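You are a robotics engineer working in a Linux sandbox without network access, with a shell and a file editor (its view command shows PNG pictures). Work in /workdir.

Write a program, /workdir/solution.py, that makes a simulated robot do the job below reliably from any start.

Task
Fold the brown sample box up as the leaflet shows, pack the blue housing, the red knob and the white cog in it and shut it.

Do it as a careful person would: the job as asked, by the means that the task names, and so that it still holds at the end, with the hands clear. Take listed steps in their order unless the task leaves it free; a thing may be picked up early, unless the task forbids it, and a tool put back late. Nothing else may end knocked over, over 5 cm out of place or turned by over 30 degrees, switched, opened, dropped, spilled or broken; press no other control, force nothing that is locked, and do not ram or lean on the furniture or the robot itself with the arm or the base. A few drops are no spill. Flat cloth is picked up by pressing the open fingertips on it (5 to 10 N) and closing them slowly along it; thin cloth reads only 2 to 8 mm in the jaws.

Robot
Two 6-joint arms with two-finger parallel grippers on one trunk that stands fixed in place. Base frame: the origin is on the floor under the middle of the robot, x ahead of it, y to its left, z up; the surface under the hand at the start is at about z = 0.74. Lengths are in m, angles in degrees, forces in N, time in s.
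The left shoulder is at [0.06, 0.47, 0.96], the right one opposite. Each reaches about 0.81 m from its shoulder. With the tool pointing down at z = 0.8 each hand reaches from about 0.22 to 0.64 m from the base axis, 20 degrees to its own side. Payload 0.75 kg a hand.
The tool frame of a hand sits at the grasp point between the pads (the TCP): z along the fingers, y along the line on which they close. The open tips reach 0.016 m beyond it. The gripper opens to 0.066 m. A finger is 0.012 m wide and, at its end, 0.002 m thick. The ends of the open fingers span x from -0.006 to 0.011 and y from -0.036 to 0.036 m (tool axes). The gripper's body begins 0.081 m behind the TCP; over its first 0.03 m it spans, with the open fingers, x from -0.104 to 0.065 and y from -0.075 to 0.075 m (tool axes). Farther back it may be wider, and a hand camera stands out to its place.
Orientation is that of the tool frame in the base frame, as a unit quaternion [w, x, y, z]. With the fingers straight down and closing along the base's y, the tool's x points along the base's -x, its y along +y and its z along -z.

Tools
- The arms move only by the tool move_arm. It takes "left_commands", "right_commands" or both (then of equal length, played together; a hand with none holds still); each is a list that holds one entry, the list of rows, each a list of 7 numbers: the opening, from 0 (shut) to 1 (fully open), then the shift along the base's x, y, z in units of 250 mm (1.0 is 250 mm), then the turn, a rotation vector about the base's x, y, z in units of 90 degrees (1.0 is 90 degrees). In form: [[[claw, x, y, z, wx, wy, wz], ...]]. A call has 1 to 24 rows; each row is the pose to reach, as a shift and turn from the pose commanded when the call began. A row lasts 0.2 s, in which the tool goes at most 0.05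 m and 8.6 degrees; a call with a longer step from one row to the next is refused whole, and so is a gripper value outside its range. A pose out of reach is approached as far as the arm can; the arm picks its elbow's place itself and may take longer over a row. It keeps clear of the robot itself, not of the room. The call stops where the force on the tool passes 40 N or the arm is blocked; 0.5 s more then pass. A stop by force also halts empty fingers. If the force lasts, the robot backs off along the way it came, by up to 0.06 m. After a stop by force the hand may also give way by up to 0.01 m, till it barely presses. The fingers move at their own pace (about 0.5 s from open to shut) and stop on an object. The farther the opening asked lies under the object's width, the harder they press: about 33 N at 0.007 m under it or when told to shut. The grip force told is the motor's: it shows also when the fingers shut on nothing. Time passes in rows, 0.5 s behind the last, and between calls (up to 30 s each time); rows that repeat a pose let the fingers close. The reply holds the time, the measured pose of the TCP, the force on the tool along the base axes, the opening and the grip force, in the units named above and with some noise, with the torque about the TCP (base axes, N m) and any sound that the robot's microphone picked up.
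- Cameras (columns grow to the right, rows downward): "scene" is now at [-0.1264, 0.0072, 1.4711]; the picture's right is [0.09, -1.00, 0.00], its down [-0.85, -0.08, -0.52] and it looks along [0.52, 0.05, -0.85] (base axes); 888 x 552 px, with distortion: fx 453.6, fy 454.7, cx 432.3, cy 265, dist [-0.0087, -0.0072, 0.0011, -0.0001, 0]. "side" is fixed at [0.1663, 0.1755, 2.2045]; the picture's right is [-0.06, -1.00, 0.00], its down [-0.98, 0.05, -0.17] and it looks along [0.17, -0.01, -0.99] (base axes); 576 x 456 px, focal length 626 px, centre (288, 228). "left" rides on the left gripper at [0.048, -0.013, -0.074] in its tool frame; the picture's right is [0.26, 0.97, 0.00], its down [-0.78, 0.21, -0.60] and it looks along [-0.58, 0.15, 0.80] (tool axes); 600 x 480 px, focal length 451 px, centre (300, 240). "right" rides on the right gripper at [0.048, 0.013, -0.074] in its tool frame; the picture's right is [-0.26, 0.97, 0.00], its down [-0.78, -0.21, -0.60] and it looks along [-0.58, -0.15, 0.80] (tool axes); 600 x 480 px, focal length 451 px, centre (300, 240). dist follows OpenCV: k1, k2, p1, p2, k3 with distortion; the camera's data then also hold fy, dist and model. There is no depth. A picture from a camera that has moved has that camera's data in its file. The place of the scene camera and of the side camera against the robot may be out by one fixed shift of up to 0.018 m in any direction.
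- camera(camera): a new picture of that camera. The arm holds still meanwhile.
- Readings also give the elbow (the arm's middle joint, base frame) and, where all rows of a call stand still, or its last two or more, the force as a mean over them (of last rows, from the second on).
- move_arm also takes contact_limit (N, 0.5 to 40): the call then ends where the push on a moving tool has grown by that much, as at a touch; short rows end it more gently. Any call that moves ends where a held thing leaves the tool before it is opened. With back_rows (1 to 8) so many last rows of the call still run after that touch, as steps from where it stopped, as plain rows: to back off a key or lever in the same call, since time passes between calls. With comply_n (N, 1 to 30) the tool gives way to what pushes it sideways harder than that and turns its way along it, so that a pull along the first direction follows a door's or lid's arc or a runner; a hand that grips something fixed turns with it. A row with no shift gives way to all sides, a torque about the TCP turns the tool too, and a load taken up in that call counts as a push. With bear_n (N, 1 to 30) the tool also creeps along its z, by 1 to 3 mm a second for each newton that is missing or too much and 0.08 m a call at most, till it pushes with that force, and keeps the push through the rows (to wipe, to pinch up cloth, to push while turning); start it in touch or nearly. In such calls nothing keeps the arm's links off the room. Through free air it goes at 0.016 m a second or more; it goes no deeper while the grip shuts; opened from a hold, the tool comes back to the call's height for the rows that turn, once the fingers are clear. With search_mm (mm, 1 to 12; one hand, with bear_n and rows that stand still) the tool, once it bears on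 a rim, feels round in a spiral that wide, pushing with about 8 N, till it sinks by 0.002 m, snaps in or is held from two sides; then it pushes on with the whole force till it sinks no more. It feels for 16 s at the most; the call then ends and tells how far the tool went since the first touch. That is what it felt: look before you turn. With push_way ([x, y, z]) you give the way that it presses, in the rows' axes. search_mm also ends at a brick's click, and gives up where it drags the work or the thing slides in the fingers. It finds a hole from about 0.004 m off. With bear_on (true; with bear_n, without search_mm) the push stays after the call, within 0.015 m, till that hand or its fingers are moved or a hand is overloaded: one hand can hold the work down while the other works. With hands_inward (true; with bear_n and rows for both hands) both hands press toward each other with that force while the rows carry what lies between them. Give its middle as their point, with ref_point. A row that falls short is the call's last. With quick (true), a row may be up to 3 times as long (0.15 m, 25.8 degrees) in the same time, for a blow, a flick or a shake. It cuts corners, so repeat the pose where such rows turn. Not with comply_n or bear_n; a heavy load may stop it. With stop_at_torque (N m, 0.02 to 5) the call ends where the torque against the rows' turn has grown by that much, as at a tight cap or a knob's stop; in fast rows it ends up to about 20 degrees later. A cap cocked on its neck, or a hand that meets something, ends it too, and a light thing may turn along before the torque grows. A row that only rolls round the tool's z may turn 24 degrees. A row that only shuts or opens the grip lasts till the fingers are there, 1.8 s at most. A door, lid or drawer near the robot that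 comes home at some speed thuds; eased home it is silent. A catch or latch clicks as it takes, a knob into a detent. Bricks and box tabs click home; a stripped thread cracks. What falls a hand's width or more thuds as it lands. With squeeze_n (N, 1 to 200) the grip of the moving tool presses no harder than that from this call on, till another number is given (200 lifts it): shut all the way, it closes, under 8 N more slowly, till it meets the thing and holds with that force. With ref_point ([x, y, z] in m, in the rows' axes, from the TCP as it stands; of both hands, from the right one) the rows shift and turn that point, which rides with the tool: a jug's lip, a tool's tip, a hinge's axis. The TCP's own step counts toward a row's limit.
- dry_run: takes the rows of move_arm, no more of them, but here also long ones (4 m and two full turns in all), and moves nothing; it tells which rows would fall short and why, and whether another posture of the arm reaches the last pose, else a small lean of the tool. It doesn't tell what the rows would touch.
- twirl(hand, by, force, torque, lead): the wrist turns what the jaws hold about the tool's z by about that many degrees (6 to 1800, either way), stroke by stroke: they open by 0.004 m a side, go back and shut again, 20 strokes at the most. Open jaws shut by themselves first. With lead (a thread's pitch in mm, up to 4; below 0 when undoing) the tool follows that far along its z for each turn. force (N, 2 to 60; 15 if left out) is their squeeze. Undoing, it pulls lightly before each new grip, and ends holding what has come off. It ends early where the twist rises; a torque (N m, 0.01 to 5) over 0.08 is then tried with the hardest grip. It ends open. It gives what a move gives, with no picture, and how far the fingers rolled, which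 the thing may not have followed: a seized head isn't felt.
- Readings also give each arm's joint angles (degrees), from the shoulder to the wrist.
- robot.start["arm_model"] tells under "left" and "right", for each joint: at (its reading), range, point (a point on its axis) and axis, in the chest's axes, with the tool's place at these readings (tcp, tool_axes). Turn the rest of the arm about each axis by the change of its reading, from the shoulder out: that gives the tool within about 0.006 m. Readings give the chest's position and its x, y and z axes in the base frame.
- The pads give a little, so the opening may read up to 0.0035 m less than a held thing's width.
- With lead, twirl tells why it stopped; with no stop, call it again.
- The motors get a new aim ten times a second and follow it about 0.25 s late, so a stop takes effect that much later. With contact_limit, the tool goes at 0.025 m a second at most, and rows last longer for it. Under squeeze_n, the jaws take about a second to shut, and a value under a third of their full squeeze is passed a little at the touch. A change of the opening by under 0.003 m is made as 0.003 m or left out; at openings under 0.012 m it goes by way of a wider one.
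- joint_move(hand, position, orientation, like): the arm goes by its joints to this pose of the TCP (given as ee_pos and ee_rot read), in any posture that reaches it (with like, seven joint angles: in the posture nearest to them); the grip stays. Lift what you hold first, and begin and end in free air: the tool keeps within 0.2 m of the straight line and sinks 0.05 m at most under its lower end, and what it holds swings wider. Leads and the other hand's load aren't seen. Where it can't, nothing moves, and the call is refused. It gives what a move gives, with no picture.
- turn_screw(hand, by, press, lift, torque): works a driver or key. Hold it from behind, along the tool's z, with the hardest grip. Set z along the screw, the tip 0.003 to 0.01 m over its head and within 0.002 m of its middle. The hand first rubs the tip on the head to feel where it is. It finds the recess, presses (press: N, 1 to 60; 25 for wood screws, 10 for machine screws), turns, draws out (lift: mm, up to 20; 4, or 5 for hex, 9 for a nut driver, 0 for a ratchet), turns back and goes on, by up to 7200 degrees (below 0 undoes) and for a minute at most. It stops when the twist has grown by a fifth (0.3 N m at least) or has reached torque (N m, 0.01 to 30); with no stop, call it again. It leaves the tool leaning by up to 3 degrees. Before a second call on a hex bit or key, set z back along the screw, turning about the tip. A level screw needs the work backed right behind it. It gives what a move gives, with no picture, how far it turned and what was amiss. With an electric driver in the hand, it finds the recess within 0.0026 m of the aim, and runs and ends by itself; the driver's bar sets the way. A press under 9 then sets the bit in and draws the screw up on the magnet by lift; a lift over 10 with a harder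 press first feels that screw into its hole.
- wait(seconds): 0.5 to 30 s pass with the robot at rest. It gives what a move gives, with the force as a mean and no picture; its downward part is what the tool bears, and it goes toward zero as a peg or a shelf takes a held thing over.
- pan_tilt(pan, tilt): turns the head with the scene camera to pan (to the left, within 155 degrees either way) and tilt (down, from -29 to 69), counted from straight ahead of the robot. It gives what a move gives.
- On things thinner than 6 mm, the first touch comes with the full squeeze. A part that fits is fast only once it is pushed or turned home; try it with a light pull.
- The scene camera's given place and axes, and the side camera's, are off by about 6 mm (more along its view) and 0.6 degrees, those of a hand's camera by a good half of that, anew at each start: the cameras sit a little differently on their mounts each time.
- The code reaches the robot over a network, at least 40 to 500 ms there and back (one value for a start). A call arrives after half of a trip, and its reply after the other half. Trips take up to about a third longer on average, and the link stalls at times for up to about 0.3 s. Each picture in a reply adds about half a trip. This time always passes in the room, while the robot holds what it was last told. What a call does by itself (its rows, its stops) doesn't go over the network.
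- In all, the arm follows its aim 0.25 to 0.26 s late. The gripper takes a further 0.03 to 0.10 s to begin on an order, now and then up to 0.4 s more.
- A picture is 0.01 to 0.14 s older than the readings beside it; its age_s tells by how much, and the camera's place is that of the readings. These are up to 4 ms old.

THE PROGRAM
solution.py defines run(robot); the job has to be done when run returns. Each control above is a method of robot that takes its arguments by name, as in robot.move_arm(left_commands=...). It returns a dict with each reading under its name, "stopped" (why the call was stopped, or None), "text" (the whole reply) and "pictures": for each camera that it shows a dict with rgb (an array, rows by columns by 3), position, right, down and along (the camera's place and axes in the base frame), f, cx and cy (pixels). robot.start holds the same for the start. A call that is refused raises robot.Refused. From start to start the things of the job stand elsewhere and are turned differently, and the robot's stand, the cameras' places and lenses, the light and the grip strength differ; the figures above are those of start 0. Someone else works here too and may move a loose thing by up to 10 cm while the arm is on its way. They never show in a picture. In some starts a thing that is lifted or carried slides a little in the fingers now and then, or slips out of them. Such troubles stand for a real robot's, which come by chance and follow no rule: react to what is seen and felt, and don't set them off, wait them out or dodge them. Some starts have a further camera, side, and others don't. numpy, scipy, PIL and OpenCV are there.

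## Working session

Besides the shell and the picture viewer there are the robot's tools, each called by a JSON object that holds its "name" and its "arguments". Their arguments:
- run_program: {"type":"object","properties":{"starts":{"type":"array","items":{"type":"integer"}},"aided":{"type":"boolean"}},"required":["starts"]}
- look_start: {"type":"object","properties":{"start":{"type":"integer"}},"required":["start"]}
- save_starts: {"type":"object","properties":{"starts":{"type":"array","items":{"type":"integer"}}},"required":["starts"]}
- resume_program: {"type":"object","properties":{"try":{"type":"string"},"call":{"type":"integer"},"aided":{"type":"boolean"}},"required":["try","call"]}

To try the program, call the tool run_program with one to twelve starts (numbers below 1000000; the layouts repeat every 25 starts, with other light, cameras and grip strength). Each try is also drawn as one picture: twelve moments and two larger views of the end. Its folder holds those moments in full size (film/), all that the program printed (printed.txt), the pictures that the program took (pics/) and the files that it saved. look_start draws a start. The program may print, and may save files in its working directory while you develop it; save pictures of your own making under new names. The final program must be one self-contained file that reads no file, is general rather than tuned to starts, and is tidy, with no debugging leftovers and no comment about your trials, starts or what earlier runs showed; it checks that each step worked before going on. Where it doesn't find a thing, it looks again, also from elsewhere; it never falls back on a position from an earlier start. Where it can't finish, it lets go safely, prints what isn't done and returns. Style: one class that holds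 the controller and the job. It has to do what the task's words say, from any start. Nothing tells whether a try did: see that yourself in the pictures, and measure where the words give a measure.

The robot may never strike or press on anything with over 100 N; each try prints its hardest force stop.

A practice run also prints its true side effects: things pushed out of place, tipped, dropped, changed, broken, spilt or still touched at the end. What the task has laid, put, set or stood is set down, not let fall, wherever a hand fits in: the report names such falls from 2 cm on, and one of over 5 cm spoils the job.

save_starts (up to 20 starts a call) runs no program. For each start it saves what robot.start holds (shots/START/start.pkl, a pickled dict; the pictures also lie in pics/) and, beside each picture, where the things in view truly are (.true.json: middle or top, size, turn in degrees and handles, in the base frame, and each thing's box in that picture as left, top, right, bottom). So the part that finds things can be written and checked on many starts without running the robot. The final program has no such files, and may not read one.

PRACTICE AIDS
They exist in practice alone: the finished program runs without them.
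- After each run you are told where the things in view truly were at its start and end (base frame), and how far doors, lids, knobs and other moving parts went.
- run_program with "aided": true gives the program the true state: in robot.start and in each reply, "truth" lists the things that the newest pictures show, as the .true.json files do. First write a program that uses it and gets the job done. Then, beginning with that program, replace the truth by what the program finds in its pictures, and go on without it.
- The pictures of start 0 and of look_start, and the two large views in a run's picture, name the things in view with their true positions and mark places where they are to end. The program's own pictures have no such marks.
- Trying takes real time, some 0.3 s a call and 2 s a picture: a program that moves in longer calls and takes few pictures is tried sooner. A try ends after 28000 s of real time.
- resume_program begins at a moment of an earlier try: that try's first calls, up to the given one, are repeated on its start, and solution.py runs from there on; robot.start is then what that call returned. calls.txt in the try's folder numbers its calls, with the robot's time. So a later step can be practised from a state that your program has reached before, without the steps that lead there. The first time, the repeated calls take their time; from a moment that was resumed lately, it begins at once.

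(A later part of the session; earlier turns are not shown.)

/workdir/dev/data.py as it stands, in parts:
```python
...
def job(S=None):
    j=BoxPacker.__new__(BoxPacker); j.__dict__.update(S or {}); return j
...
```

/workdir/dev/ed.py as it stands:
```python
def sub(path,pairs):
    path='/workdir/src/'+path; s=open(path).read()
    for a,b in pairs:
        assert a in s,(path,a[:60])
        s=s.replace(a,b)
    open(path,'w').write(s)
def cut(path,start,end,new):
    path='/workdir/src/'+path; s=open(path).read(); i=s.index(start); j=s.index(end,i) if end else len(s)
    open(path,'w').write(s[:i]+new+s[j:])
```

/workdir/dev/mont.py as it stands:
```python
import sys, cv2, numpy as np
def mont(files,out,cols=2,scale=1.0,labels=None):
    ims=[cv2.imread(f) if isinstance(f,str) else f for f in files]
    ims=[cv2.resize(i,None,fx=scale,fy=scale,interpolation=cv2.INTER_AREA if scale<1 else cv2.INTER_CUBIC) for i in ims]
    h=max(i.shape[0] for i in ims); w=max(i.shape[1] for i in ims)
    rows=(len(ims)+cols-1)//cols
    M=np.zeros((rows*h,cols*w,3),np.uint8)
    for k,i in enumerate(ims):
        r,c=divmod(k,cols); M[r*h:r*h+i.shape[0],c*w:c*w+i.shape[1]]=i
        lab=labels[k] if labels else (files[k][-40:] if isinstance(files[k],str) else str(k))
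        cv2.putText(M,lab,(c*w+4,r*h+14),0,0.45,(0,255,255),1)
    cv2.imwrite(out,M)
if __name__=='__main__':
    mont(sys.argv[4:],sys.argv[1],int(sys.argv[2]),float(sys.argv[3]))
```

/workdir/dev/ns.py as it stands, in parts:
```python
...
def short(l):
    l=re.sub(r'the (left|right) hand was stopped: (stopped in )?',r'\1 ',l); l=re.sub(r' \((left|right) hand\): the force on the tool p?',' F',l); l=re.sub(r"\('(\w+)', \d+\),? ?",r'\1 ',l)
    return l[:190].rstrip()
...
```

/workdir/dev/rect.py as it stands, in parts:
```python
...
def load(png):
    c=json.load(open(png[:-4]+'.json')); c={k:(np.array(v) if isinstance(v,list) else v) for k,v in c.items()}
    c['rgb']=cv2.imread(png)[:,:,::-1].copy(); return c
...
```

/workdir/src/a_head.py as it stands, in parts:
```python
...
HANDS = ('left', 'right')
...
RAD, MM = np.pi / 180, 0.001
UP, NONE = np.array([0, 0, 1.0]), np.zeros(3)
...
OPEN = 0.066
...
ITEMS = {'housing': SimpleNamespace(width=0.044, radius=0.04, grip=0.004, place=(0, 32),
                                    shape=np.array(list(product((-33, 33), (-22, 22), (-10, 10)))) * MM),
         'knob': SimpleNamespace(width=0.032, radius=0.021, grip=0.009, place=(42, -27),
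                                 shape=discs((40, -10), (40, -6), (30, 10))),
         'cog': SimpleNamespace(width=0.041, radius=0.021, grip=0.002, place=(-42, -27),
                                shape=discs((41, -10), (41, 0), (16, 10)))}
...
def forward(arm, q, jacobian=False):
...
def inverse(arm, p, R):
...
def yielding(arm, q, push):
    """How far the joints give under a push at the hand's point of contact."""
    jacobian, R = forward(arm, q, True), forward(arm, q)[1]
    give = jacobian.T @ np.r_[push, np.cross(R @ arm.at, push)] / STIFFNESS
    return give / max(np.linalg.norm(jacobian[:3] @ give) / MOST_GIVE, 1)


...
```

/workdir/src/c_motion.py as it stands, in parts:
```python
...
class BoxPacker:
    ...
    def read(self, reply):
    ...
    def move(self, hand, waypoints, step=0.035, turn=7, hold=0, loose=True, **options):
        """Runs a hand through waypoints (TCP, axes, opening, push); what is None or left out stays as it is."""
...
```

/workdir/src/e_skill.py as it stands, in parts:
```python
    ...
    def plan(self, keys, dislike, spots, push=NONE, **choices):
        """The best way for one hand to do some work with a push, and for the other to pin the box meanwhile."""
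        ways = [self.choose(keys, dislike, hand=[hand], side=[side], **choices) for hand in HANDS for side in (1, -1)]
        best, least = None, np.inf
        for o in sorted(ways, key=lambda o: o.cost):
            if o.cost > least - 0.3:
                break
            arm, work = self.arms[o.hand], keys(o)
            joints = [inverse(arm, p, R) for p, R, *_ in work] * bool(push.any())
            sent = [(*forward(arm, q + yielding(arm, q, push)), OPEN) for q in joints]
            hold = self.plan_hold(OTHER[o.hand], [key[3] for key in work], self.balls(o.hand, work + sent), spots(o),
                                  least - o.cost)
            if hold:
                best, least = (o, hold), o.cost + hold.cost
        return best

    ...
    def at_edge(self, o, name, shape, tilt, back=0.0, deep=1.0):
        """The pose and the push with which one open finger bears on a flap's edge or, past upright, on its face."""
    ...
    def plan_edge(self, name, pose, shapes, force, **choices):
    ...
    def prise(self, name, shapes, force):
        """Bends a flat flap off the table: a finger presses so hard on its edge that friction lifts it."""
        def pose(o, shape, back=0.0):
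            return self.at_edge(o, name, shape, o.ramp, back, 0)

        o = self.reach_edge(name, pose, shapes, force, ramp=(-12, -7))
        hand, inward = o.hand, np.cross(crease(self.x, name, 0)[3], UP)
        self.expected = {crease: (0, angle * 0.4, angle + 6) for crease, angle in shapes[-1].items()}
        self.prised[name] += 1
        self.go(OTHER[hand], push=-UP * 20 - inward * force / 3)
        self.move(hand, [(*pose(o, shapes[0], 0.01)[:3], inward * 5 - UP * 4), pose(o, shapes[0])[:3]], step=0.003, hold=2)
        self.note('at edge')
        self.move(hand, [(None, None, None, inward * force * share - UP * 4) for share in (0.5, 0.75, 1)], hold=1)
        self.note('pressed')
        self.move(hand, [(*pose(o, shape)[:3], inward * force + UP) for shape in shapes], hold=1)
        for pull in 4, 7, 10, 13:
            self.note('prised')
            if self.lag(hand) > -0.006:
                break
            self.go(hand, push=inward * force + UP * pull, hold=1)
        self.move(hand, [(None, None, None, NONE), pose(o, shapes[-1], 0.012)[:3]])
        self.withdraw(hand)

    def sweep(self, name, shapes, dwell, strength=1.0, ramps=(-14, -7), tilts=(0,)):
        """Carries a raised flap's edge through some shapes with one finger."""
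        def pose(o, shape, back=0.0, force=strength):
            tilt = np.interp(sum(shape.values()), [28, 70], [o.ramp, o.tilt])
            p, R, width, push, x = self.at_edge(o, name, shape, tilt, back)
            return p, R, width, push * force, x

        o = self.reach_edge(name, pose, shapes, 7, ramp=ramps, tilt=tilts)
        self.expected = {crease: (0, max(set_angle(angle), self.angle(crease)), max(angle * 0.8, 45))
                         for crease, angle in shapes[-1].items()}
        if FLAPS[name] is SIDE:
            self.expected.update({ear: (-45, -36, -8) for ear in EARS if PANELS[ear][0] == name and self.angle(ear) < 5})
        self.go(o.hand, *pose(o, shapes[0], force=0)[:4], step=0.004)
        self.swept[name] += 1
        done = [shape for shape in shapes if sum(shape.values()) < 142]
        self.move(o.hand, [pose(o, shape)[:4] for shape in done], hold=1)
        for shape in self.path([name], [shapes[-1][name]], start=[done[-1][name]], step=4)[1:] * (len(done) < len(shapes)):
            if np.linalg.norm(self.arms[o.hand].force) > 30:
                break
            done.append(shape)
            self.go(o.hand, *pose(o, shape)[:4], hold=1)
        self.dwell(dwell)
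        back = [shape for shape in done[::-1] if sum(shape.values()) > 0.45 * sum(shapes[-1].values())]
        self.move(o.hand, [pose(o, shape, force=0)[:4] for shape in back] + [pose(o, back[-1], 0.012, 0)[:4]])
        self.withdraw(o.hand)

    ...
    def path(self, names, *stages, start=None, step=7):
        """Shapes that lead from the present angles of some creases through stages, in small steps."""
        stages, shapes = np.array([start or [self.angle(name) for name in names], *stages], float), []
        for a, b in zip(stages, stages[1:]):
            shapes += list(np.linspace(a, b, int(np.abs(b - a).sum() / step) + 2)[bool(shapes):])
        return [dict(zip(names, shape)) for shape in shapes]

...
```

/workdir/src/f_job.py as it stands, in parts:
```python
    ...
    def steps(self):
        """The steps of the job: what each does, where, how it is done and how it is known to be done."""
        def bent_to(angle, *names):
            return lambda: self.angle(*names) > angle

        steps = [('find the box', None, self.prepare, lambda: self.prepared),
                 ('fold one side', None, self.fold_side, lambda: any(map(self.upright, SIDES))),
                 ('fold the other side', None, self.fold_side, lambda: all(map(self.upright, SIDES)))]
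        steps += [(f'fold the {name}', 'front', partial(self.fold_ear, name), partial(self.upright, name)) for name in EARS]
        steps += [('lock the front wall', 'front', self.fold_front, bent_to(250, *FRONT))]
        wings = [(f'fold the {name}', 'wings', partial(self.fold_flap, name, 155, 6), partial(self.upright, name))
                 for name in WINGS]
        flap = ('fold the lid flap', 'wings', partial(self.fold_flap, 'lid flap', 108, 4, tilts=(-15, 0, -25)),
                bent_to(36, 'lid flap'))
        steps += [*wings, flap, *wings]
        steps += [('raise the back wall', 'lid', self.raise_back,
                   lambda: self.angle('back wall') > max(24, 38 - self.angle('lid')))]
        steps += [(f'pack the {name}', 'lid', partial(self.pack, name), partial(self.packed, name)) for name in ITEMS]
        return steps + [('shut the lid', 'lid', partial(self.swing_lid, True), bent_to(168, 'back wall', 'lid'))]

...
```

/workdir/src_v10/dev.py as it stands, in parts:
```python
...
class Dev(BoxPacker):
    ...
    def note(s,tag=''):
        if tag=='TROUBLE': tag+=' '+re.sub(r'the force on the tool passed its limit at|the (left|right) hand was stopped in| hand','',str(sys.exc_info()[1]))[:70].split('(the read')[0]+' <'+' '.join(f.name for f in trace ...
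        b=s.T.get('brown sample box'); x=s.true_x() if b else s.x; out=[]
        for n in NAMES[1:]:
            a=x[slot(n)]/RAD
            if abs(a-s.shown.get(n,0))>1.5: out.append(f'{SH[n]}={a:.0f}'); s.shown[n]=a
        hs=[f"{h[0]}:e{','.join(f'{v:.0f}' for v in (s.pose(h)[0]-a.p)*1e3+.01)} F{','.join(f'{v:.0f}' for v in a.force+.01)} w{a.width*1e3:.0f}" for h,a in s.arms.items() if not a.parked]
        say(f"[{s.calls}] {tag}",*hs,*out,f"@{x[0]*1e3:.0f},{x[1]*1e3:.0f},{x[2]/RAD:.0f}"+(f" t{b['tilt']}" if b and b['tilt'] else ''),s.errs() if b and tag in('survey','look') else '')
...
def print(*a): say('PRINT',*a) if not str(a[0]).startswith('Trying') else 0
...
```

{"name": "resume_program", "arguments": {"try": "076_start50", "call": 178, "aided": true}}

```text
start 50: the program ran to its end; ended at 354 s after 4 calls; force stops 0; side effects: sample box is still touched; sample box left side is still touched; picture: runs/078_start50/film.png
truly, at the start (base frame, m): brown sample box middle [0.43, 0.012, 0.741], turned 21.0 degrees; blue housing middle [0.398, 0.533, 0.75], turned 168.0 degrees; brown sample box inside top [0.429, 0.014, 0.743], turned 21.0 degrees; red knob middle [0.351, -0.314, 0.75], turned -62.0 degrees; white cog middle [0.512, -0.243, 0.75], turned -19.0 degrees; brown sample box left front ear middle [0.358, -0.13, 0.741], turned to -0.0 degrees (shut 90.0, open 0.0); brown sample box inner wall middle [0.49, -0.144, 0.741], turned to -0.0 degrees (shut 90.0, open 0.0); brown sample box wall top middle [0.479, -0.117, 0.741], turned to -0.0 degrees (shut 90.0, open 0.0); brown sample box front wall middle [0.469, -0.089, 0.741], turned to -0.0 degrees (shut 90.0, open 0.0); brown sample box left side middle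 [0.319, -0.03, 0.741], turned to 0.0 degrees (shut 90.0, open 0.0); brown sample box right front ear middle [0.578, -0.046, 0.741], turned to -0.0 degrees (shut 90.0, open 0.0); brown sample box lid middle [0.354, 0.21, 0.741], turned to 0.0 degrees (shut 90.0, open 0.0); brown sample box left lid wing middle [0.252, 0.174, 0.741], turned to 0.0 degrees (shut 90.0, open 0.0); brown sample box back wall middle [0.391, 0.113, 0.741], turned to -0.0 degrees (shut 90.0, open 0.0); brown sample box left back ear middle [0.281, 0.07, 0.741], turned to 0.0 degrees (shut 90.0, open 0.0); brown sample box lid flap middle [0.318, 0.301, 0.741], turned to 0.0 degrees (shut 90.0, open 0.0)
truly, at the end (base frame, m): brown sample box middle [0.422, -0.039, 0.741], turned 3.0 degrees; blue housing middle [0.398, 0.533, 0.75], turned 168.0 degrees; brown sample box inside top [0.422, -0.038, 0.743], turned 3.0 degrees; red knob middle [0.351, -0.314, 0.75], turned -62.0 degrees; white cog middle [0.41, -0.408, 0.75], turned -35.0 degrees; brown sample box left side middle [0.304, -0.045, 0.742], turned to 1.2 degrees (shut 90.0, open 0.0); brown sample box right side middle [0.513, -0.035, 0.768], turned to 90.3 degrees (shut 90.0, open 0.0); brown sample box left front ear middle [0.309, -0.152, 0.742], turned to 0.0 degrees (shut 90.0, open 0.0); brown sample box right front ear middle [0.533, -0.138, 0.768], turned to -31.8 degrees (shut 90.0, open 0.0); brown sample box left back ear middle [0.3, 0.063, 0.742], turned to 0.0 degrees (shut 90.0, open 0.0); brown sample box front wall middle [0.427, -0.148, 0.742], turned to 0.0 degrees (shut 90.0, open 0.0); brown sample box right back ear middle [0.523, 0.069, 0.768], turned to -29.7 degrees (shut 90.0, open 0.0); brown sample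 box back wall middle [0.417, 0.069, 0.741], turned to 0.0 degrees (shut 90.0, open 0.0); brown sample box wall top middle [0.428, -0.177, 0.742], turned to -0.0 degrees (shut 90.0, open 0.0); brown sample box inner wall middle [0.429, -0.207, 0.742], turned to 0.0 degrees (shut 90.0, open 0.0); brown sample box left lid wing middle [0.305, 0.17, 0.742], turned to 0.0 degrees (shut 90.0, open 0.0)
truly, parts that move: brown sample box left front ear turns from 90 (shut) to 0 (open) degrees: -0 at the start, -0 to -0 on the way, 0 at the end; brown sample box inner wall turns from 90 (shut) to 0 (open) degrees: -0 at the start, -0 to -0 on the way, 0 at the end; brown sample box wall top turns from 90 (shut) to 0 (open) degrees: -0 at the start, -0 to -0 on the way, -0 at the end; brown sample box front wall turns from 90 (shut) to 0 (open) degrees: -0 at the start, -0 to -0 on the way, 0 at the end; brown sample box left side turns from 90 (shut) to 0 (open) degrees: 0 at the start, 0 to 1.2 on the way, 1.2 at the end; brown sample box right front ear turns from 90 (shut) to 0 (open) degrees: -0 at the start, -31.8 to -0 on the way, -31.8 at the end; brown sample box lid turns from 90 (shut) to 0 (open) degrees: 0 at the start, 0 to 0 on the way, -0 at the end; brown sample box left lid wing turns from 90 (shut) to 0 (open) degrees: 0 at the start, 0 to 0 on the way, 0 at the end
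```

```bash
cd /workdir && cat runs/078_*/notes.txt
```

```text
[ 0.001  -0.0024  0.0047 -0.01   -0.0038  0.0014]
[0.3084, -0.0428, 0.7643] [-13.7, -2.6, -8.0] [1.1]
[0.3084, -0.0428, 0.7643] [-12.4, -3.2, -7.2] [1.2]
[0.3084, -0.0428, 0.7643] [-12.3, -3.8, -7.3] [1.2]
[0.3084, -0.0428, 0.7643] [-12.7, -3.6, -7.9] [1.2]
```

```bash
cd /workdir && cat > dev/tq.py <<'E'
exec(open('/workdir/dev/data.py').read())
def tq(l,h):
    s=-1 if h=='left' else 1; arm=SimpleNamespace(sign=s,shoulder=np.array([.06,-.47*s,.96]))
    w,*xyz=l[h+'_ee_rot']; q=inverse(arm,np.array(l[h+'_ee_pos']),Rotation.from_quat([*xyz,w]).as_matrix())
    return q/RAD,-forward(arm,q,True).T@np.r_[l[h+'_force'],l[h+'_moment']]
if __name__=='__main__':
    np.set_printoptions(precision=1)
    L=pickle.load(open(f'runs/{sys.argv[1]}/log.pkl','rb'))
    for l in L:
        if str(l['call']) in sys.argv[3:]: print(l['call'],*tq(l,sys.argv[2]))
E
python3 dev/tq.py 076_start50 left 144 145 146 176 177 178 179 180 210 211 242 243 275 276 341 342 374 375; python3 dev/tq.py 077_start50 left 143 144
python3 - <<'E'
__name__='x'
exec(open('/workdir/dev/tq.py').read())
np.set_printoptions(precision=1)
for r in sorted(glob.glob('runs/076*')):
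    L=pickle.load(open(r+'/log.pkl','rb'))
    A=[tq(l,h) for l in L for h in HANDS if h+'_ee_pos' in l]; T=np.array([a[1] for a in A]); Q=np.array([a[0] for a in A])
    print(r[-2:],T.min(0),T.max(0),'q1>45:',T[Q[:,1]>45].min(0)[1:3])
E
```

```text
144 [-66.5  50.7  68.1   7.8  50.1  15.5] [ 2.3  0.8 -3.9  0.8 -3.1 -0.1]
145 [-66.4  50.8  67.9   7.8  50.   15.2] [ 7.1 -0.1 -2.9  2.4 -2.2  0.2]
146 [-66.4  50.7  67.9   7.8  50.1  15.1] [ 7.3 -5.7 -4.   2.6 -0.7  0.2]
176 [-66.3  50.4  68.7   7.6  50.5  16.2] [ 2.1  1.2 -5.2  0.7 -4.4 -0.3]
177 [-66.2  50.4  68.7   7.6  50.3  15.7] [ 7.3  1.1 -2.9  2.3 -2.7 -0.1]
178 [-66.2  50.4  68.6   7.6  50.4  15. ] [ 6.9 -5.3 -4.   2.6 -0.9  0.2]
179 [-66.9  50.1  69.2   8.   49.5  13.6] [-0.7  0.4  4.2 -0.3  2.9  0. ]
180 [-67.8  43.8  69.2   6.5  55.9  15.2] [ 0.4 -2.8 -0.1  0.1  1.1 -0. ]
210 [-66.5  51.   67.5   7.7  50.3  14.3] [ 6.6 -1.7 -5.7  2.6 -3.5  0.2]
211 [-66.5  50.9  67.7   7.8  50.1  14.3] [ 8.1 -2.4  1.   2.3  2.  -0. ]
242 [-66.6  51.6  66.2   7.5  50.9  14.7] [ 7.5  2.3  0.7  2.4 -0.2  0.1]
243 [-66.5  51.3  66.9   7.5  50.2  14.1] [ 7.2 -0.1  3.5  2.2  2.7  0.1]
275 [-66.6  51.1  67.2   7.8  50.4  13.8] [8.  4.  3.  2.6 0.8 0. ]
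276 [-66.6  50.   68.5   8.2  49.5  12.2] [ 7.1 -1.7  3.1  2.3  3.   0.2]
341 [-66.8  51.9  65.5   7.7  51.6  13.9] [ 8.1  4.2  2.7  2.5  0.5 -0.1]
342 [-66.8  50.5  67.7   8.2  49.8  11.8] [ 7.7 -1.6  3.3  2.5  3.2  0.3]
374 [-64.   49.1  72.3  -2.1  41.6  21.4] [7.2 2.8 3.1 2.  1.  0.1]
375 [-57.8  42.   78.3  -0.2  40.   21.8] [ 0.1 -1.3  3.1 -0.1  2.4 -0. ]
143 [-65.3  52.6  64.1   0.8  53.5  21.2] [ 7.3  1.9 -1.7  2.3 -2.4 -0. ]
144 [-63.7  49.1  63.    1.1  56.1  21. ] [ 6.2 -0.4 -1.9  2.  -1.4 -0. ]
30 [-7.5 -4.7 -6.5 -2.1 -4.8 -0.2] [ 7.8 15.1 10.7  2.4  6.5  0.4] q1>45: [-4.1 -6.2]
32 [-8.7 -4.8 -7.2 -2.3 -5.3 -0.4] [ 7.2 14.6 10.2  2.8  6.5  0.4] q1>45: [-4.8 -5.6]
34 [-8.5 -4.8 -7.  -2.7 -4.6 -0.4] [ 7.4 13.4  9.3  2.3  5.5  0.6] q1>45: [-3.9 -6.1]
50 [-8.9 -5.7 -5.7 -1.7 -4.6 -0.4] [ 8.1 17.  12.7  2.6  5.   0.3] q1>45: [-5.7 -5.7]
51 [-7.  -4.5 -7.2 -2.6 -5.  -0.4] [ 7.3 14.7  9.5  2.5  5.9  0.2] q1>45: [-4.5 -5.2]
53 [-7.7 -4.3 -8.4 -2.3 -5.4 -0.3] [ 7.7 15.3 10.8  2.8  5.9  0.2] q1>45: [-4.1 -6.7]
54 [-8.4 -4.4 -6.5 -2.6 -5.3 -0.4] [ 7.1 16.5  9.9  2.7  5.8  0.3] q1>45: [-4.4 -6.5]
57 [-8.4 -4.4 -7.2 -2.4 -5.8 -0.4] [ 7.  17.4 10.8  2.7  5.4  0.4] q1>45: [-4.1 -5.6]
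58 [-8.  -4.  -6.2 -2.2 -4.4 -0.3] [ 3.9 16.1  9.7  2.8  5.3  0.4] q1>45: [-3.9 -5.9]
60 [-7.9 -4.5 -6.  -2.5 -6.  -0.3] [ 7.3 15.2 10.7  2.9  5.9  0.4] q1>45: [-4.2 -6. ]
```

```bash
cd /workdir && sed -n '176,179p' runs/076_start50/calls.txt | cut -c1-260; tail -4 runs/078_start50/calls.txt | cut -c1-300; python3 - <<'E'
import pickle,glob,re,collections
L=pickle.load(open('runs/076_start50/log.pkl','rb'))
t=0
for l in L:
    if l['call'] in (176,177,178,210,211,242,243): print(l['call'],round(l['time_s']-t,2),end='; ')
    t=l.get('time_s',t)
print()
for f in glob.glob('runs/07[456]*/notes.txt'):
    s=re.findall(r'SHORT +can: (.{0,75})',open(f).read())
    if s: print(f[5:16],len(s),s[0])
E
```

```text
176 347.8 s move_arm
177 349.4 s move_arm
178 350.5 s move_arm
179 351.8 s move_arm
179 351.4 s move_arm
180 352.4 s move_arm
181 353.3 s move_arm
182 354.2 s move_arm
176 2.3; 177 1.6; 178 1.1; 210 1.5; 211 1.2; 242 1.5; 243 1.2; 
076_start50 7 row 2 (row 2: the arm would meet the other arm; short by 0.007 m and 1.0 de
```

```bash
cd /workdir && grep -h -o 'row [0-9]*: [a-z ,-]*' runs/0[5-7]*/notes.txt | sed 's/row [0-9]*: //' | sort | uniq -c; python3 - <<'E'
exec(open('/workdir/dev/ed.py').read())
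sub('c_motion.py',[("                if str(len(part)) in re.findall(r'\\d+', short[1]):","                if str(len(part)) in re.findall(r'\\d+', short[1]) or 'would meet' in short[2]:")])
sub('e_skill.py',[("q + yielding(arm, q, push)), OPEN)","q + yielding(arm, q, push) * (1.1 + 0.15 * self.troubles)), OPEN)"),
('''        for pull in 4, 7, 10, 13:
''','''        for pull in 4, 7, 10:
''')])
E
cat > dev/t_plan.py <<'E'
exec(open('/workdir/dev/data.py').read())
import copy
def tell(o): return ' '.join(f'{k[:4]}={v:.3g}' if not isinstance(v,str) else v for k,v in o.__dict__.items() if k not in('floor','spot','point','way'))
run,call,name=sys.argv[1],int(sys.argv[2]),sys.argv[3]
e=[e for e in pickle.load(open(f'runs/{run}/log.pkl','rb')) if e['call']==call][0]
for tr in range(4):
    j=job(pickle.loads(e['state'])); j.troubles=tr; j.prised={name:tr}
    o,h=j.plan_edge(name,lambda o,s,back=0.:j.at_edge(o,name,s,o.ramp,back,0),j.path([name],[29]),18,ramp=(-12,-7)); print(tr,tell(o),'|',tell(h))
E
python3 dev/t_plan.py 076_start50 153 'left side'
```

```text
      2 joint 
      7 the arm would meet the other arm
      5 the arm would meet the robot
0 right side=1 alon=0 lean=8 ramp=-12 cost=0.135 | left turn=-20 lean=35 roll=0 base u=50 v=0 cost=1.3
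1 right side=-1 alon=0 lean=15 ramp=-7 cost=0.913 | left turn=-40 lean=45 roll=-45 base u=-30 v=20 cost=1.34
2 left side=-1 alon=-20 lean=-15 ramp=-7 cost=0.436 | right turn=60 lean=25 roll=90 base u=50 v=-40 cost=1.77
3 left side=1 alon=-40 lean=-25 ramp=-7 cost=1.91 | right turn=40 lean=35 roll=0 base u=50 v=-60 cost=1.54
```

```bash
cd /workdir && python3 - <<'E'
exec(open('/workdir/dev/ed.py').read())
cut('e_skill.py',"        for pull in 4, 7, 10:","        self.move(hand, [(None, None, None, NONE), pose(o, shapes[-1], 0.012)","        self.note('prised')\n")
sub('e_skill.py',[("            if np.linalg.norm(self.arms[o.hand].force) > 30:","            if np.linalg.norm(self.arms[o.hand].force) > 30 or self.pose(o.hand)[0][2] < pose(o, shapes[-1])[0][2]:")])
sub('f_job.py',[("name, 155, 6)","name, 158, 6)"),
("partial(self.packed, name)) for name in ITEMS]","partial(self.packed, name)) for name in ITEMS] * 2")])
E
TRIES=8 python3 build.py 99 && python3 -c "import solution"
```

```text
(no output)
```

{"name": "run_program", "arguments": {"starts": [52,56,61,62,75,77,78,81,84,86], "aided": true}}

```text
start 52: the program ran to its end; ended at 1414 s after 674 calls; force stops 0; side effects: none; picture: runs/079_start52/film.png
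truly, at the start (base frame, m): brown sample box middle [0.385, 0.042, 0.741], turned 155.0 degrees; blue housing middle [0.336, 0.352, 0.75], turned -116.0 degrees; brown sample box inside top [0.385, 0.041, 0.743], turned 155.0 degrees; red knob middle [0.58, -0.291, 0.75], turned 176.0 degrees; white cog middle [0.477, -0.19, 0.75], turned 164.0 degrees; brown sample box lid middle [0.297, -0.15, 0.741], turned to -0.0 degrees (shut 90.0, open 0.0); brown sample box right front ear middle [0.323, 0.189, 0.741], turned to -0.0 degrees (shut 90.0, open 0.0); brown sample box right side middle [0.278, 0.092, 0.741], turned to -0.0 degrees (shut 90.0, open 0.0); brown sample box lid flap middle [0.256, -0.239, 0.741], turned to 0.0 degrees (shut 90.0, open 0.0); brown sample box left lid wing middle [0.393, -0.198, 0.741], turned to 0.0 degrees (shut 90.0, open 0.0); brown sample box front wall middle [0.431, 0.141, 0.741], turned to -0.0 degrees (shut 90.0, open 0.0); brown sample box back wall middle [0.34, -0.056, 0.741], turned to -0.0 degrees (shut 90.0, open 0.0); brown sample box wall top middle [0.443, 0.168, 0.741], turned to -0.0 degrees (shut 90.0, open 0.0); brown sample box right lid wing middle [0.198, -0.108, 0.741], turned to 0.0 degrees (shut 90.0, open 0.0); brown sample box inner wall middle [0.455, 0.194, 0.741], turned to -0.0 degrees (shut 90.0, open 0.0); brown sample box left back ear middle [0.448, -0.105, 0.741], turned to 0.0 degrees (shut 90.0, open 0.0)
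truly, at the end (base frame, m): brown sample box middle [0.359, 0.0, 0.741], turned 180.0 degrees; blue housing middle [0.336, 0.352, 0.75], turned -116.0 degrees; brown sample box inside top [0.359, -0.002, 0.743], turned 180.0 degrees; red knob middle [0.58, -0.291, 0.75], turned 176.0 degrees; white cog middle [0.383, -0.423, 0.75], turned 140.0 degrees; brown sample box lid flap middle [0.357, -0.309, 0.758], turned to 0.0 degrees (shut 90.0, open 0.0); brown sample box right lid wing middle [0.25, -0.214, 0.752], turned to 0.0 degrees (shut 90.0, open 0.0); brown sample box lid middle [0.358, -0.211, 0.751], turned to -1.1 degrees (shut 90.0, open 0.0); spacer tube middle [0.325, -0.757, 0.828], turned -90.0 degrees; brown sample box left lid wing middle [0.465, -0.215, 0.752], turned to 0.0 degrees (shut 90.0, open 0.0); brown sample box inner wall middle [0.36, 0.125, 0.789], turned to 48.4 degrees (shut 90.0, open 0.0); brown sample box wall top middle [0.36, 0.133, 0.761], turned to 44.8 degrees (shut 90.0, open 0.0); trimmed frame middle [0.517, -0.726, 0.815], turned 179.0 degrees; spacer tube middle [0.325, -0.817, 0.828], turned -90.0 degrees; brown sample box front wall middle [0.359, 0.107, 0.75], turned to 18.3 degrees (shut 90.0, open 0.0); peg board middle [0.325, -0.787, 0.76], turned -90.0 degrees
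truly, parts that move: brown sample box lid turns from 90 (shut) to 0 (open) degrees: -0 at the start, -1.1 to 0.1 on the way, -1.1 at the end; brown sample box right front ear turns from 90 (shut) to 0 (open) degrees: -0 at the start, -77 to 145.2 on the way, 85.6 at the end; brown sample box right side turns from 90 (shut) to 0 (open) degrees: -0 at the start, -0 to 160.5 on the way, 89.8 at the end; brown sample box lid flap turns from 90 (shut) to 0 (open) degrees: 0 at the start, 0 to 0 on the way, 0 at the end; brown sample box left lid wing turns from 90 (shut) to 0 (open) degrees: 0 at the start, 0 to 0 on the way, 0 at the end; brown sample box front wall turns from 90 (shut) to 0 (open) degrees: -0 at the start, -0 to 90.5 on the way, 18.3 at the end; brown sample box back wall turns from 90 (shut) to 0 (open) degrees: -0 at the start, -0.8 to 17.5 on the way, 5.1 at the end; brown sample box wall top turns from 90 (shut) to 0 (open) degrees: -0 at the start, -0 to 97 on the way, 44.8 at the end

start 56: the program ran to its end; ended at 2065 s after 899 calls; force stops 0; side effects: none; picture: runs/079_start56/film.png
truly, at the start (base frame, m): brown sample box middle [0.424, 0.186, 0.741], turned 116.0 degrees; blue housing middle [0.354, 0.486, 0.75], turned 93.0 degrees; brown sample box inside top [0.422, 0.185, 0.743], turned 116.0 degrees; red knob middle [0.554, -0.073, 0.75], turned -71.0 degrees; white cog middle [0.277, -0.308, 0.75], turned -139.0 degrees; brown sample box left lid wing middle [0.277, -0.004, 0.741], turned to 0.0 degrees (shut 90.0, open 0.0); brown sample box left back ear middle [0.378, 0.033, 0.741], turned to 0.0 degrees (shut 90.0, open 0.0); brown sample box right side middle [0.372, 0.293, 0.741],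 turned to 0.0 degrees (shut 90.0, open 0.0); brown sample box right front ear middle [0.469, 0.339, 0.741], turned to -0.0 degrees (shut 90.0, open 0.0); brown sample box lid middle [0.234, 0.094, 0.741], turned to -0.0 degrees (shut 90.0, open 0.0); brown sample box lid flap middle [0.145, 0.051, 0.741], turned to -0.0 degrees (shut 90.0, open 0.0); brown sample box right back ear middle [0.276, 0.246, 0.741], turned to 0.0 degrees (shut 90.0, open 0.0); brown sample box back wall middle [0.326, 0.139, 0.741], turned to -0.0 degrees (shut 90.0, open 0.0); brown sample box front wall middle [0.521, 0.233, 0.741], turned to -0.0 degrees (shut 90.0, open 0.0); brown sample box wall top middle [0.548, 0.246, 0.741], turned to -0.0 degrees (shut 90.0, open 0.0); brown sample box inner wall middle [0.575, 0.259, 0.741], turned to -0.0 degrees (shut 90.0, open 0.0)
truly, at the end (base frame, m): brown sample box middle [0.381, 0.038, 0.741], turned -180.0 degrees; blue housing middle [0.379, 0.008, 0.753], turned 125.0 degrees; brown sample box inside top [0.381, 0.037, 0.743], turned -180.0 degrees; red knob middle [0.338, 0.064, 0.753], turned -22.0 degrees; white cog middle [0.421, 0.064, 0.753], turned 147.0 degrees; spacer tube middle [0.275, -0.707, 0.828], turned -90.0 degrees; trimmed frame middle [0.467, -0.676, 0.815], turned 179.0 degrees; spacer tube middle [0.275, -0.767, 0.828], turned -90.0 degrees; trimmed frame middle [0.451, -0.744, 0.815], turned -1.0 degrees; peg board middle [0.275, -0.737, 0.76], turned -90.0 degrees; brown sample box wall top middle [0.38, 0.117, 0.795], turned to 80.2 degrees (shut 90.0, open 0.0); brown sample box right front ear middle [0.318, 0.116, 0.768], turned to 89.6 degrees (shut 90.0, open 0.0); brown sample box front wall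 middle [0.38, 0.12, 0.768], turned to 89.6 degrees (shut 90.0, open 0.0); brown sample box inner wall middle [0.38, 0.113, 0.77], turned to 98.9 degrees (shut 90.0, open 0.0); brown sample box lid flap middle [0.38, 0.108, 0.766], turned to 85.3 degrees (shut 90.0, open 0.0); brown sample box left front ear middle [0.442, 0.117, 0.768], turned to 89.6 degrees (shut 90.0, open 0.0)
truly, parts that move: brown sample box left lid wing turns from 90 (shut) to 0 (open) degrees: 0 at the start, 0 to 172 on the way, 99.5 at the end; brown sample box left back ear turns from 90 (shut) to 0 (open) degrees: 0 at the start, -44.2 to 150.5 on the way, 89.5 at the end; brown sample box right side turns from 90 (shut) to 0 (open) degrees: 0 at the start, 0 to 159.2 on the way, 89.8 at the end; brown sample box right front ear turns from 90 (shut) to 0 (open) degrees: -0 at the start, -72.9 to 146.6 on the way, 89.6 at the end; brown sample box lid turns from 90 (shut) to 0 (open) degrees: -0 at the start, -0.6 to 94.5 on the way, 94.5 at the end; brown sample box lid flap turns from 90 (shut) to 0 (open) degrees: -0 at the start, -0 to 116 on the way, 85.3 at the end; brown sample box right back ear turns from 90 (shut) to 0 (open) degrees: 0 at the start, -72.9 to 149.3 on the way, 89.5 at the end; brown sample box back wall turns from 90 (shut) to 0 (open) degrees: -0 at the start, -0.9 to 90.5 on the way, 87.8 at the end

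start 61: the program ran to its end; ended at 2241 s after 1087 calls; force stops 0; side effects: none; picture: runs/079_start61/film.png
truly, at the start (base frame, m): brown sample box middle [0.296, -0.03, 0.741], turned 18.0 degrees; blue housing middle [0.375, 0.385, 0.75], turned -102.0 degrees; brown sample box inside top [0.295, -0.029, 0.743], turned 18.0 degrees; red knob middle [0.572, -0.184, 0.75], turned -133.0 degrees; white cog middle [0.318, -0.401, 0.75], turned -139.0 degrees; brown sample box inner wall middle [0.347, -0.19, 0.741], turned to -0.0 degrees (shut 90.0, open 0.0); brown sample box right back ear middle [0.376, 0.108, 0.741], turned to 0.0 degrees (shut 90.0, open 0.0); brown sample box wall top middle [0.338, -0.162, 0.741], turned to -0.0 degrees (shut 90.0, open 0.0); brown sample box back wall middle [0.263, 0.073, 0.741], turned to -0.0 degrees (shut 90.0, open 0.0); brown sample box right side middle [0.408, 0.006, 0.741], turned to -0.0 degrees (shut 90.0, open 0.0); brown sample box front wall middle [0.329, -0.133, 0.741], turned to -0.0 degrees (shut 90.0, open 0.0); brown sample box right lid wing middle [0.333, 0.207, 0.741], turned to 0.0 degrees (shut 90.0, open 0.0); brown sample box left front ear middle [0.216, -0.168, 0.741], turned to -0.0 degrees (shut 90.0, open 0.0); brown sample box lid middle [0.232, 0.171, 0.741], turned to -0.0 degrees (shut 90.0, open 0.0); brown sample box right front ear middle [0.441, -0.097, 0.741], turned to -0.0 degrees (shut 90.0, open 0.0); brown sample box left side middle [0.183, -0.066, 0.741], turned to 0.0 degrees (shut 90.0, open 0.0)
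truly, at the end (base frame, m): brown sample box middle [0.384, -0.044, 0.741], turned -1.0 degrees; blue housing middle [0.386, -0.011, 0.753], turned -58.0 degrees; brown sample box inside top [0.384, -0.043, 0.743], turned -1.0 degrees; red knob middle [0.422, -0.073, 0.753], turned -75.0 degrees; white cog middle [0.337, -0.072, 0.753], turned -98.0 degrees; trimmed frame middle [0.417, -0.726, 0.815], turned 179.0 degrees; spacer tube middle [0.225, -0.757, 0.828], turned -90.0 degrees; trimmed frame middle [0.401, -0.794, 0.815], turned -1.0 degrees; brown sample box wall top middle [0.383, -0.123, 0.795], turned to 79.4 degrees (shut 90.0, open 0.0); brown sample box left front ear middle [0.32, -0.122, 0.768], turned to 89.6 degrees (shut 90.0, open 0.0); brown sample box front wall middle [0.383, -0.126, 0.768], turned to 89.6 degrees (shut 90.0, open 0.0); spacer tube middle [0.225, -0.817, 0.828], turned -90.0 degrees; brown sample box inner wall middle [0.383, -0.119, 0.77], turned to 99.7 degrees (shut 90.0, open 0.0); brown sample box lid flap middle [0.383, -0.115, 0.769], turned to 86.3 degrees (shut 90.0, open 0.0); peg board middle [0.225, -0.787, 0.76], turned -90.0 degrees; brown sample box right front ear middle [0.445, -0.124, 0.768], turned to 89.6 degrees (shut 90.0, open 0.0)
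truly, parts that move: brown sample box inner wall turns from 90 (shut) to 0 (open) degrees: -0 at the start, -0 to 111.1 on the way, 99.7 at the end; brown sample box right back ear turns from 90 (shut) to 0 (open) degrees: 0 at the start, -45.8 to 149.8 on the way, 89.5 at the end; brown sample box wall top turns from 90 (shut) to 0 (open) degrees: -0 at the start, -0.1 to 97.6 on the way, 79.4 at the end; brown sample box back wall turns from 90 (shut) to 0 (open) degrees: -0 at the start, -1.1 to 90.5 on the way, 87.8 at the end; brown sample box right side turns from 90 (shut) to 0 (open) degrees: -0 at the start, -0 to 151.1 on the way, 89.9 at the end; brown sample box front wall turns from 90 (shut) to 0 (open) degrees: -0 at the start, -0 to 90.5 on the way, 89.6 at the end; brown sample box right lid wing turns from 90 (shut) to 0 (open) degrees: 0 at the start, 0 to 172 on the way, 101.9 at the end; brown sample box left front ear turns from 90 (shut) to 0 (open) degrees: -0 at the start, -69.2 to 144.4 on the way, 89.6 at the end

start 62: the program ran to its end; ended at 1625 s after 844 calls; force stops 0; side effects: none; picture: runs/079_start62/film.png
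truly, at the start (base frame, m): brown sample box middle [0.396, 0.036, 0.741], turned -33.0 degrees; blue housing middle [0.377, 0.429, 0.75], turned 124.0 degrees; brown sample box inside top [0.397, 0.037, 0.743], turned -33.0 degrees; red knob middle [0.503, -0.283, 0.75], turned 7.0 degrees; white cog middle [0.398, -0.23, 0.75], turned -133.0 degrees; brown sample box inner wall middle [0.305, -0.105, 0.741], turned to -0.0 degrees (shut 90.0, open 0.0); brown sample box wall top middle [0.321, -0.08, 0.741], turned to -0.0 degrees (shut 90.0, open 0.0); brown sample box front wall middle [0.337, -0.055, 0.741], turned to -0.0 degrees (shut 90.0, open 0.0); brown sample box right front ear middle [0.437, -0.119, 0.741], turned to -0.0 degrees (shut 90.0, open 0.0); brown sample box left side middle [0.297, 0.1, 0.741], turned to -0.0 degrees (shut 90.0, open 0.0); brown sample box left back ear middle [0.356, 0.19, 0.741], turned to 0.0 degrees (shut 90.0, open 0.0); brown sample box left front ear middle [0.239, 0.01, 0.741], turned to -0.0 degrees (shut 90.0, open 0.0); brown sample box back wall middle [0.455, 0.127, 0.741], turned to -0.0 degrees (shut 90.0, open 0.0); brown sample box right side middle [0.495, -0.028, 0.741], turned to 0.0 degrees (shut 90.0, open 0.0); brown sample box left lid wing middle [0.423, 0.274, 0.741], turned to 0.0 degrees (shut 90.0, open 0.0); brown sample box lid middle [0.511, 0.213, 0.741], turned to 0.0 degrees (shut 90.0, open 0.0)
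truly, at the end (base frame, m): brown sample box middle [0.381, -0.039, 0.741], turned -1.0 degrees; blue housing middle [0.38, -0.001, 0.753], turned 125.0 degrees; brown sample box inside top [0.381, -0.037, 0.743], turned -1.0 degrees; red knob middle [0.419, -0.071, 0.753], turned 33.0 degrees; white cog middle [0.338, -0.064, 0.753], turned -112.0 degrees; spacer tube middle [0.325, -0.707, 0.828], turned -90.0 degrees; trimmed frame middle [0.517, -0.676, 0.815], turned 179.0 degrees; spacer tube middle [0.325, -0.767, 0.828], turned -90.0 degrees; peg board middle [0.325, -0.737, 0.76], turned -90.0 degrees; trimmed frame middle [0.501, -0.744, 0.815], turned -1.0 degrees; brown sample box wall top middle [0.38, -0.118, 0.795], turned to 79.0 degrees (shut 90.0, open 0.0); brown sample box left front ear middle [0.317, -0.116, 0.768], turned to 89.6 degrees (shut 90.0, open 0.0); brown sample box front wall middle [0.379, -0.121, 0.768], turned to 89.6 degrees (shut 90.0, open 0.0); brown sample box inner wall middle [0.38, -0.114, 0.77], turned to 100.1 degrees (shut 90.0, open 0.0); brown sample box lid flap middle [0.38, -0.109, 0.773], turned to 87.6 degrees (shut 90.0, open 0.0); brown sample box right front ear middle [0.441, -0.119, 0.767], turned to 89.6 degrees (shut 90.0, open 0.0)
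truly, parts that move: brown sample box inner wall turns from 90 (shut) to 0 (open) degrees: -0 at the start, -0 to 111.5 on the way, 100.1 at the end; brown sample box wall top turns from 90 (shut) to 0 (open) degrees: -0 at the start, -0 to 97.6 on the way, 79 at the end; brown sample box front wall turns from 90 (shut) to 0 (open) degrees: -0 at the start, -0 to 90.5 on the way, 89.6 at the end; brown sample box right front ear turns from 90 (shut) to 0 (open) degrees: -0 at the start, -55.6 to 148.9 on the way, 89.6 at the end; brown sample box left side turns from 90 (shut) to 0 (open) degrees: -0 at the start, -0 to 158.9 on the way, 89.4 at the end; brown sample box left back ear turns from 90 (shut) to 0 (open) degrees: 0 at the start, -72 to 149.7 on the way, 89.5 at the end; brown sample box left front ear turns from 90 (shut) to 0 (open) degrees: -0 at the start, -72 to 146.2 on the way, 89.6 at the end; brown sample box back wall turns from 90 (shut) to 0 (open) degrees: -0 at the start, -0.9 to 90.5 on the way, 87.6 at the end

start 75: the program ran to its end; ended at 1965 s after 853 calls; force stops 0; side effects: none; picture: runs/079_start75/film.png
truly, at the start (base frame, m): brown sample box middle [0.43, 0.012, 0.741], turned 21.0 degrees; blue housing middle [0.398, 0.533, 0.75], turned 168.0 degrees; brown sample box inside top [0.429, 0.014, 0.743], turned 21.0 degrees; red knob middle [0.35, -0.314, 0.75], turned -63.0 degrees; white cog middle [0.512, -0.243, 0.75], turned -19.0 degrees; brown sample box back wall middle [0.391, 0.113, 0.741], turned to -0.0 degrees (shut 90.0, open 0.0); brown sample box left back ear middle [0.281, 0.07, 0.741], turned to 0.0 degrees (shut 90.0, open 0.0); brown sample box lid middle [0.354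, 0.209, 0.741], turned to 0.0 degrees (shut 90.0, open 0.0); brown sample box left lid wing middle [0.252, 0.174, 0.741], turned to 0.0 degrees (shut 90.0, open 0.0); brown sample box left front ear middle [0.358, -0.131, 0.741], turned to -0.0 degrees (shut 90.0, open 0.0); brown sample box left side middle [0.319, -0.03, 0.741], turned to 0.0 degrees (shut 90.0, open 0.0); brown sample box front wall middle [0.469, -0.089, 0.741], turned to -0.0 degrees (shut 90.0, open 0.0); brown sample box right back ear middle [0.501, 0.155, 0.741], turned to 0.0 degrees (shut 90.0, open 0.0); brown sample box right lid wing middle [0.453, 0.251, 0.741], turned to 0.0 degrees (shut 90.0, open 0.0); brown sample box wall top middle [0.479, -0.117, 0.741], turned to -0.0 degrees (shut 90.0, open 0.0); brown sample box lid flap middle [0.318, 0.301, 0.741], turned to 0.0 degrees (shut 90.0, open 0.0)
truly, at the end (base frame, m): brown sample box middle [0.383, -0.045, 0.741], turned -1.0 degrees; blue housing middle [0.382, -0.011, 0.753], turned 123.0 degrees; brown sample box inside top [0.383, -0.044, 0.743], turned -1.0 degrees; red knob middle [0.424, -0.075, 0.753], turned -44.0 degrees; white cog middle [0.343, -0.076, 0.753], turned 9.0 degrees; spacer tube middle [0.275, -0.707, 0.828], turned -90.0 degrees; trimmed frame middle [0.467, -0.676, 0.815], turned 179.0 degrees; spacer tube middle [0.275, -0.767, 0.828], turned -90.0 degrees; trimmed frame middle [0.451, -0.744, 0.815], turned -1.0 degrees; peg board middle [0.275, -0.737, 0.76], turned -90.0 degrees; brown sample box wall top middle [0.382, -0.124, 0.795], turned to 79.7 degrees (shut 90.0, open 0.0); brown sample box left front ear middle [0.32, -0.123, 0.768], turned to 89.6 degrees (shut 90.0, open 0.0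); brown sample box front wall middle [0.382, -0.127, 0.768], turned to 89.6 degrees (shut 90.0, open 0.0); brown sample box inner wall middle [0.382, -0.12, 0.77], turned to 99.4 degrees (shut 90.0, open 0.0); brown sample box lid flap middle [0.382, -0.115, 0.77], turned to 86.7 degrees (shut 90.0, open 0.0); brown sample box right front ear middle [0.444, -0.125, 0.768], turned to 89.6 degrees (shut 90.0, open 0.0)
truly, parts that move: brown sample box back wall turns from 90 (shut) to 0 (open) degrees: -0 at the start, -0.5 to 90.5 on the way, 87.7 at the end; brown sample box left back ear turns from 90 (shut) to 0 (open) degrees: 0 at the start, -71.1 to 147 on the way, 89.5 at the end; brown sample box lid turns from 90 (shut) to 0 (open) degrees: 0 at the start, -0.6 to 93.1 on the way, 93.1 at the end; brown sample box left lid wing turns from 90 (shut) to 0 (open) degrees: 0 at the start, 0 to 152.9 on the way, 90.8 at the end; brown sample box left front ear turns from 90 (shut) to 0 (open) degrees: -0 at the start, -71.1 to 146.3 on the way, 89.6 at the end; brown sample box left side turns from 90 (shut) to 0 (open) degrees: 0 at the start, 0 to 158.6 on the way, 90 at the end; brown sample box front wall turns from 90 (shut) to 0 (open) degrees: -0 at the start, -0 to 90.5 on the way, 89.6 at the end; brown sample box right back ear turns from 90 (shut) to 0 (open) degrees: 0 at the start, -56.3 to 150.4 on the way, 89.5 at the end

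start 77: the program ran to its end; ended at 1612 s after 835 calls; force stops 0; side effects: none; picture: runs/079_start77/film.png
truly, at the start (base frame, m): brown sample box middle [0.385, 0.042, 0.741], turned 155.0 degrees; blue housing middle [0.336, 0.352, 0.75], turned -116.0 degrees; brown sample box inside top [0.385, 0.041, 0.743], turned 155.0 degrees; red knob middle [0.58, -0.29, 0.75], turned 176.0 degrees; white cog middle [0.477, -0.19, 0.75], turned 164.0 degrees; brown sample box left lid wing middle [0.393, -0.197, 0.741], turned to 0.0 degrees (shut 90.0, open 0.0); brown sample box lid middle [0.297, -0.15, 0.741], turned to -0.0 degrees (shut 90.0, open 0.0); brown sample box left back ear middle [0.448, -0.105, 0.741], turned to 0.0 degrees (shut 90.0, open 0.0); brown sample box lid flap middle [0.256, -0.239, 0.741], turned to 0.0 degrees (shut 90.0, open 0.0); brown sample box back wall middle [0.34, -0.056, 0.741], turned to -0.0 degrees (shut 90.0, open 0.0); brown sample box right side middle [0.278, 0.092, 0.741], turned to -0.0 degrees (shut 90.0, open 0.0); brown sample box right lid wing middle [0.198, -0.108, 0.741], turned to 0.0 degrees (shut 90.0, open 0.0); brown sample box right front ear middle [0.323, 0.189, 0.741], turned to -0.0 degrees (shut 90.0, open 0.0); brown sample box front wall middle [0.431, 0.141, 0.741], turned to -0.0 degrees (shut 90.0, open 0.0); brown sample box left side middle [0.493, -0.007, 0.741], turned to -0.0 degrees (shut 90.0, open 0.0); brown sample box wall top middle [0.443, 0.168, 0.741], turned to -0.0 degrees (shut 90.0, open 0.0)
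truly, at the end (base frame, m): brown sample box middle [0.374, 0.03, 0.741], turned 180.0 degrees; blue housing middle [0.373, 0.001, 0.753], turned 125.0 degrees; red knob middle [0.333, 0.05, 0.753], turned -121.0 degrees; white cog middle [0.421, 0.058, 0.753], turned 127.0 degrees; spacer tube middle [0.325, -0.757, 0.828], turned -90.0 degrees; trimmed frame middle [0.517, -0.726, 0.815], turned 179.0 degrees; brown sample box wall top middle [0.374, 0.109, 0.795], turned to 80.7 degrees (shut 90.0, open 0.0); spacer tube middle [0.325, -0.817, 0.828], turned -90.0 degrees; brown sample box right front ear middle [0.312, 0.109, 0.768], turned to 89.6 degrees (shut 90.0, open 0.0); brown sample box front wall middle [0.374, 0.112, 0.768], turned to 89.5 degrees (shut 90.0, open 0.0); brown sample box inner wall middle [0.374, 0.105, 0.769], turned to 98.4 degrees (shut 90.0, open 0.0); peg board middle [0.325, -0.787, 0.76], turned -90.0 degrees; brown sample box lid flap middle [0.374, 0.1, 0.767], turned to 85.7 degrees (shut 90.0, open 0.0); brown sample box left front ear middle [0.436, 0.109, 0.768], turned to 89.6 degrees (shut 90.0, open 0.0); trimmed frame middle [0.501, -0.794, 0.815], turned -1.0 degrees
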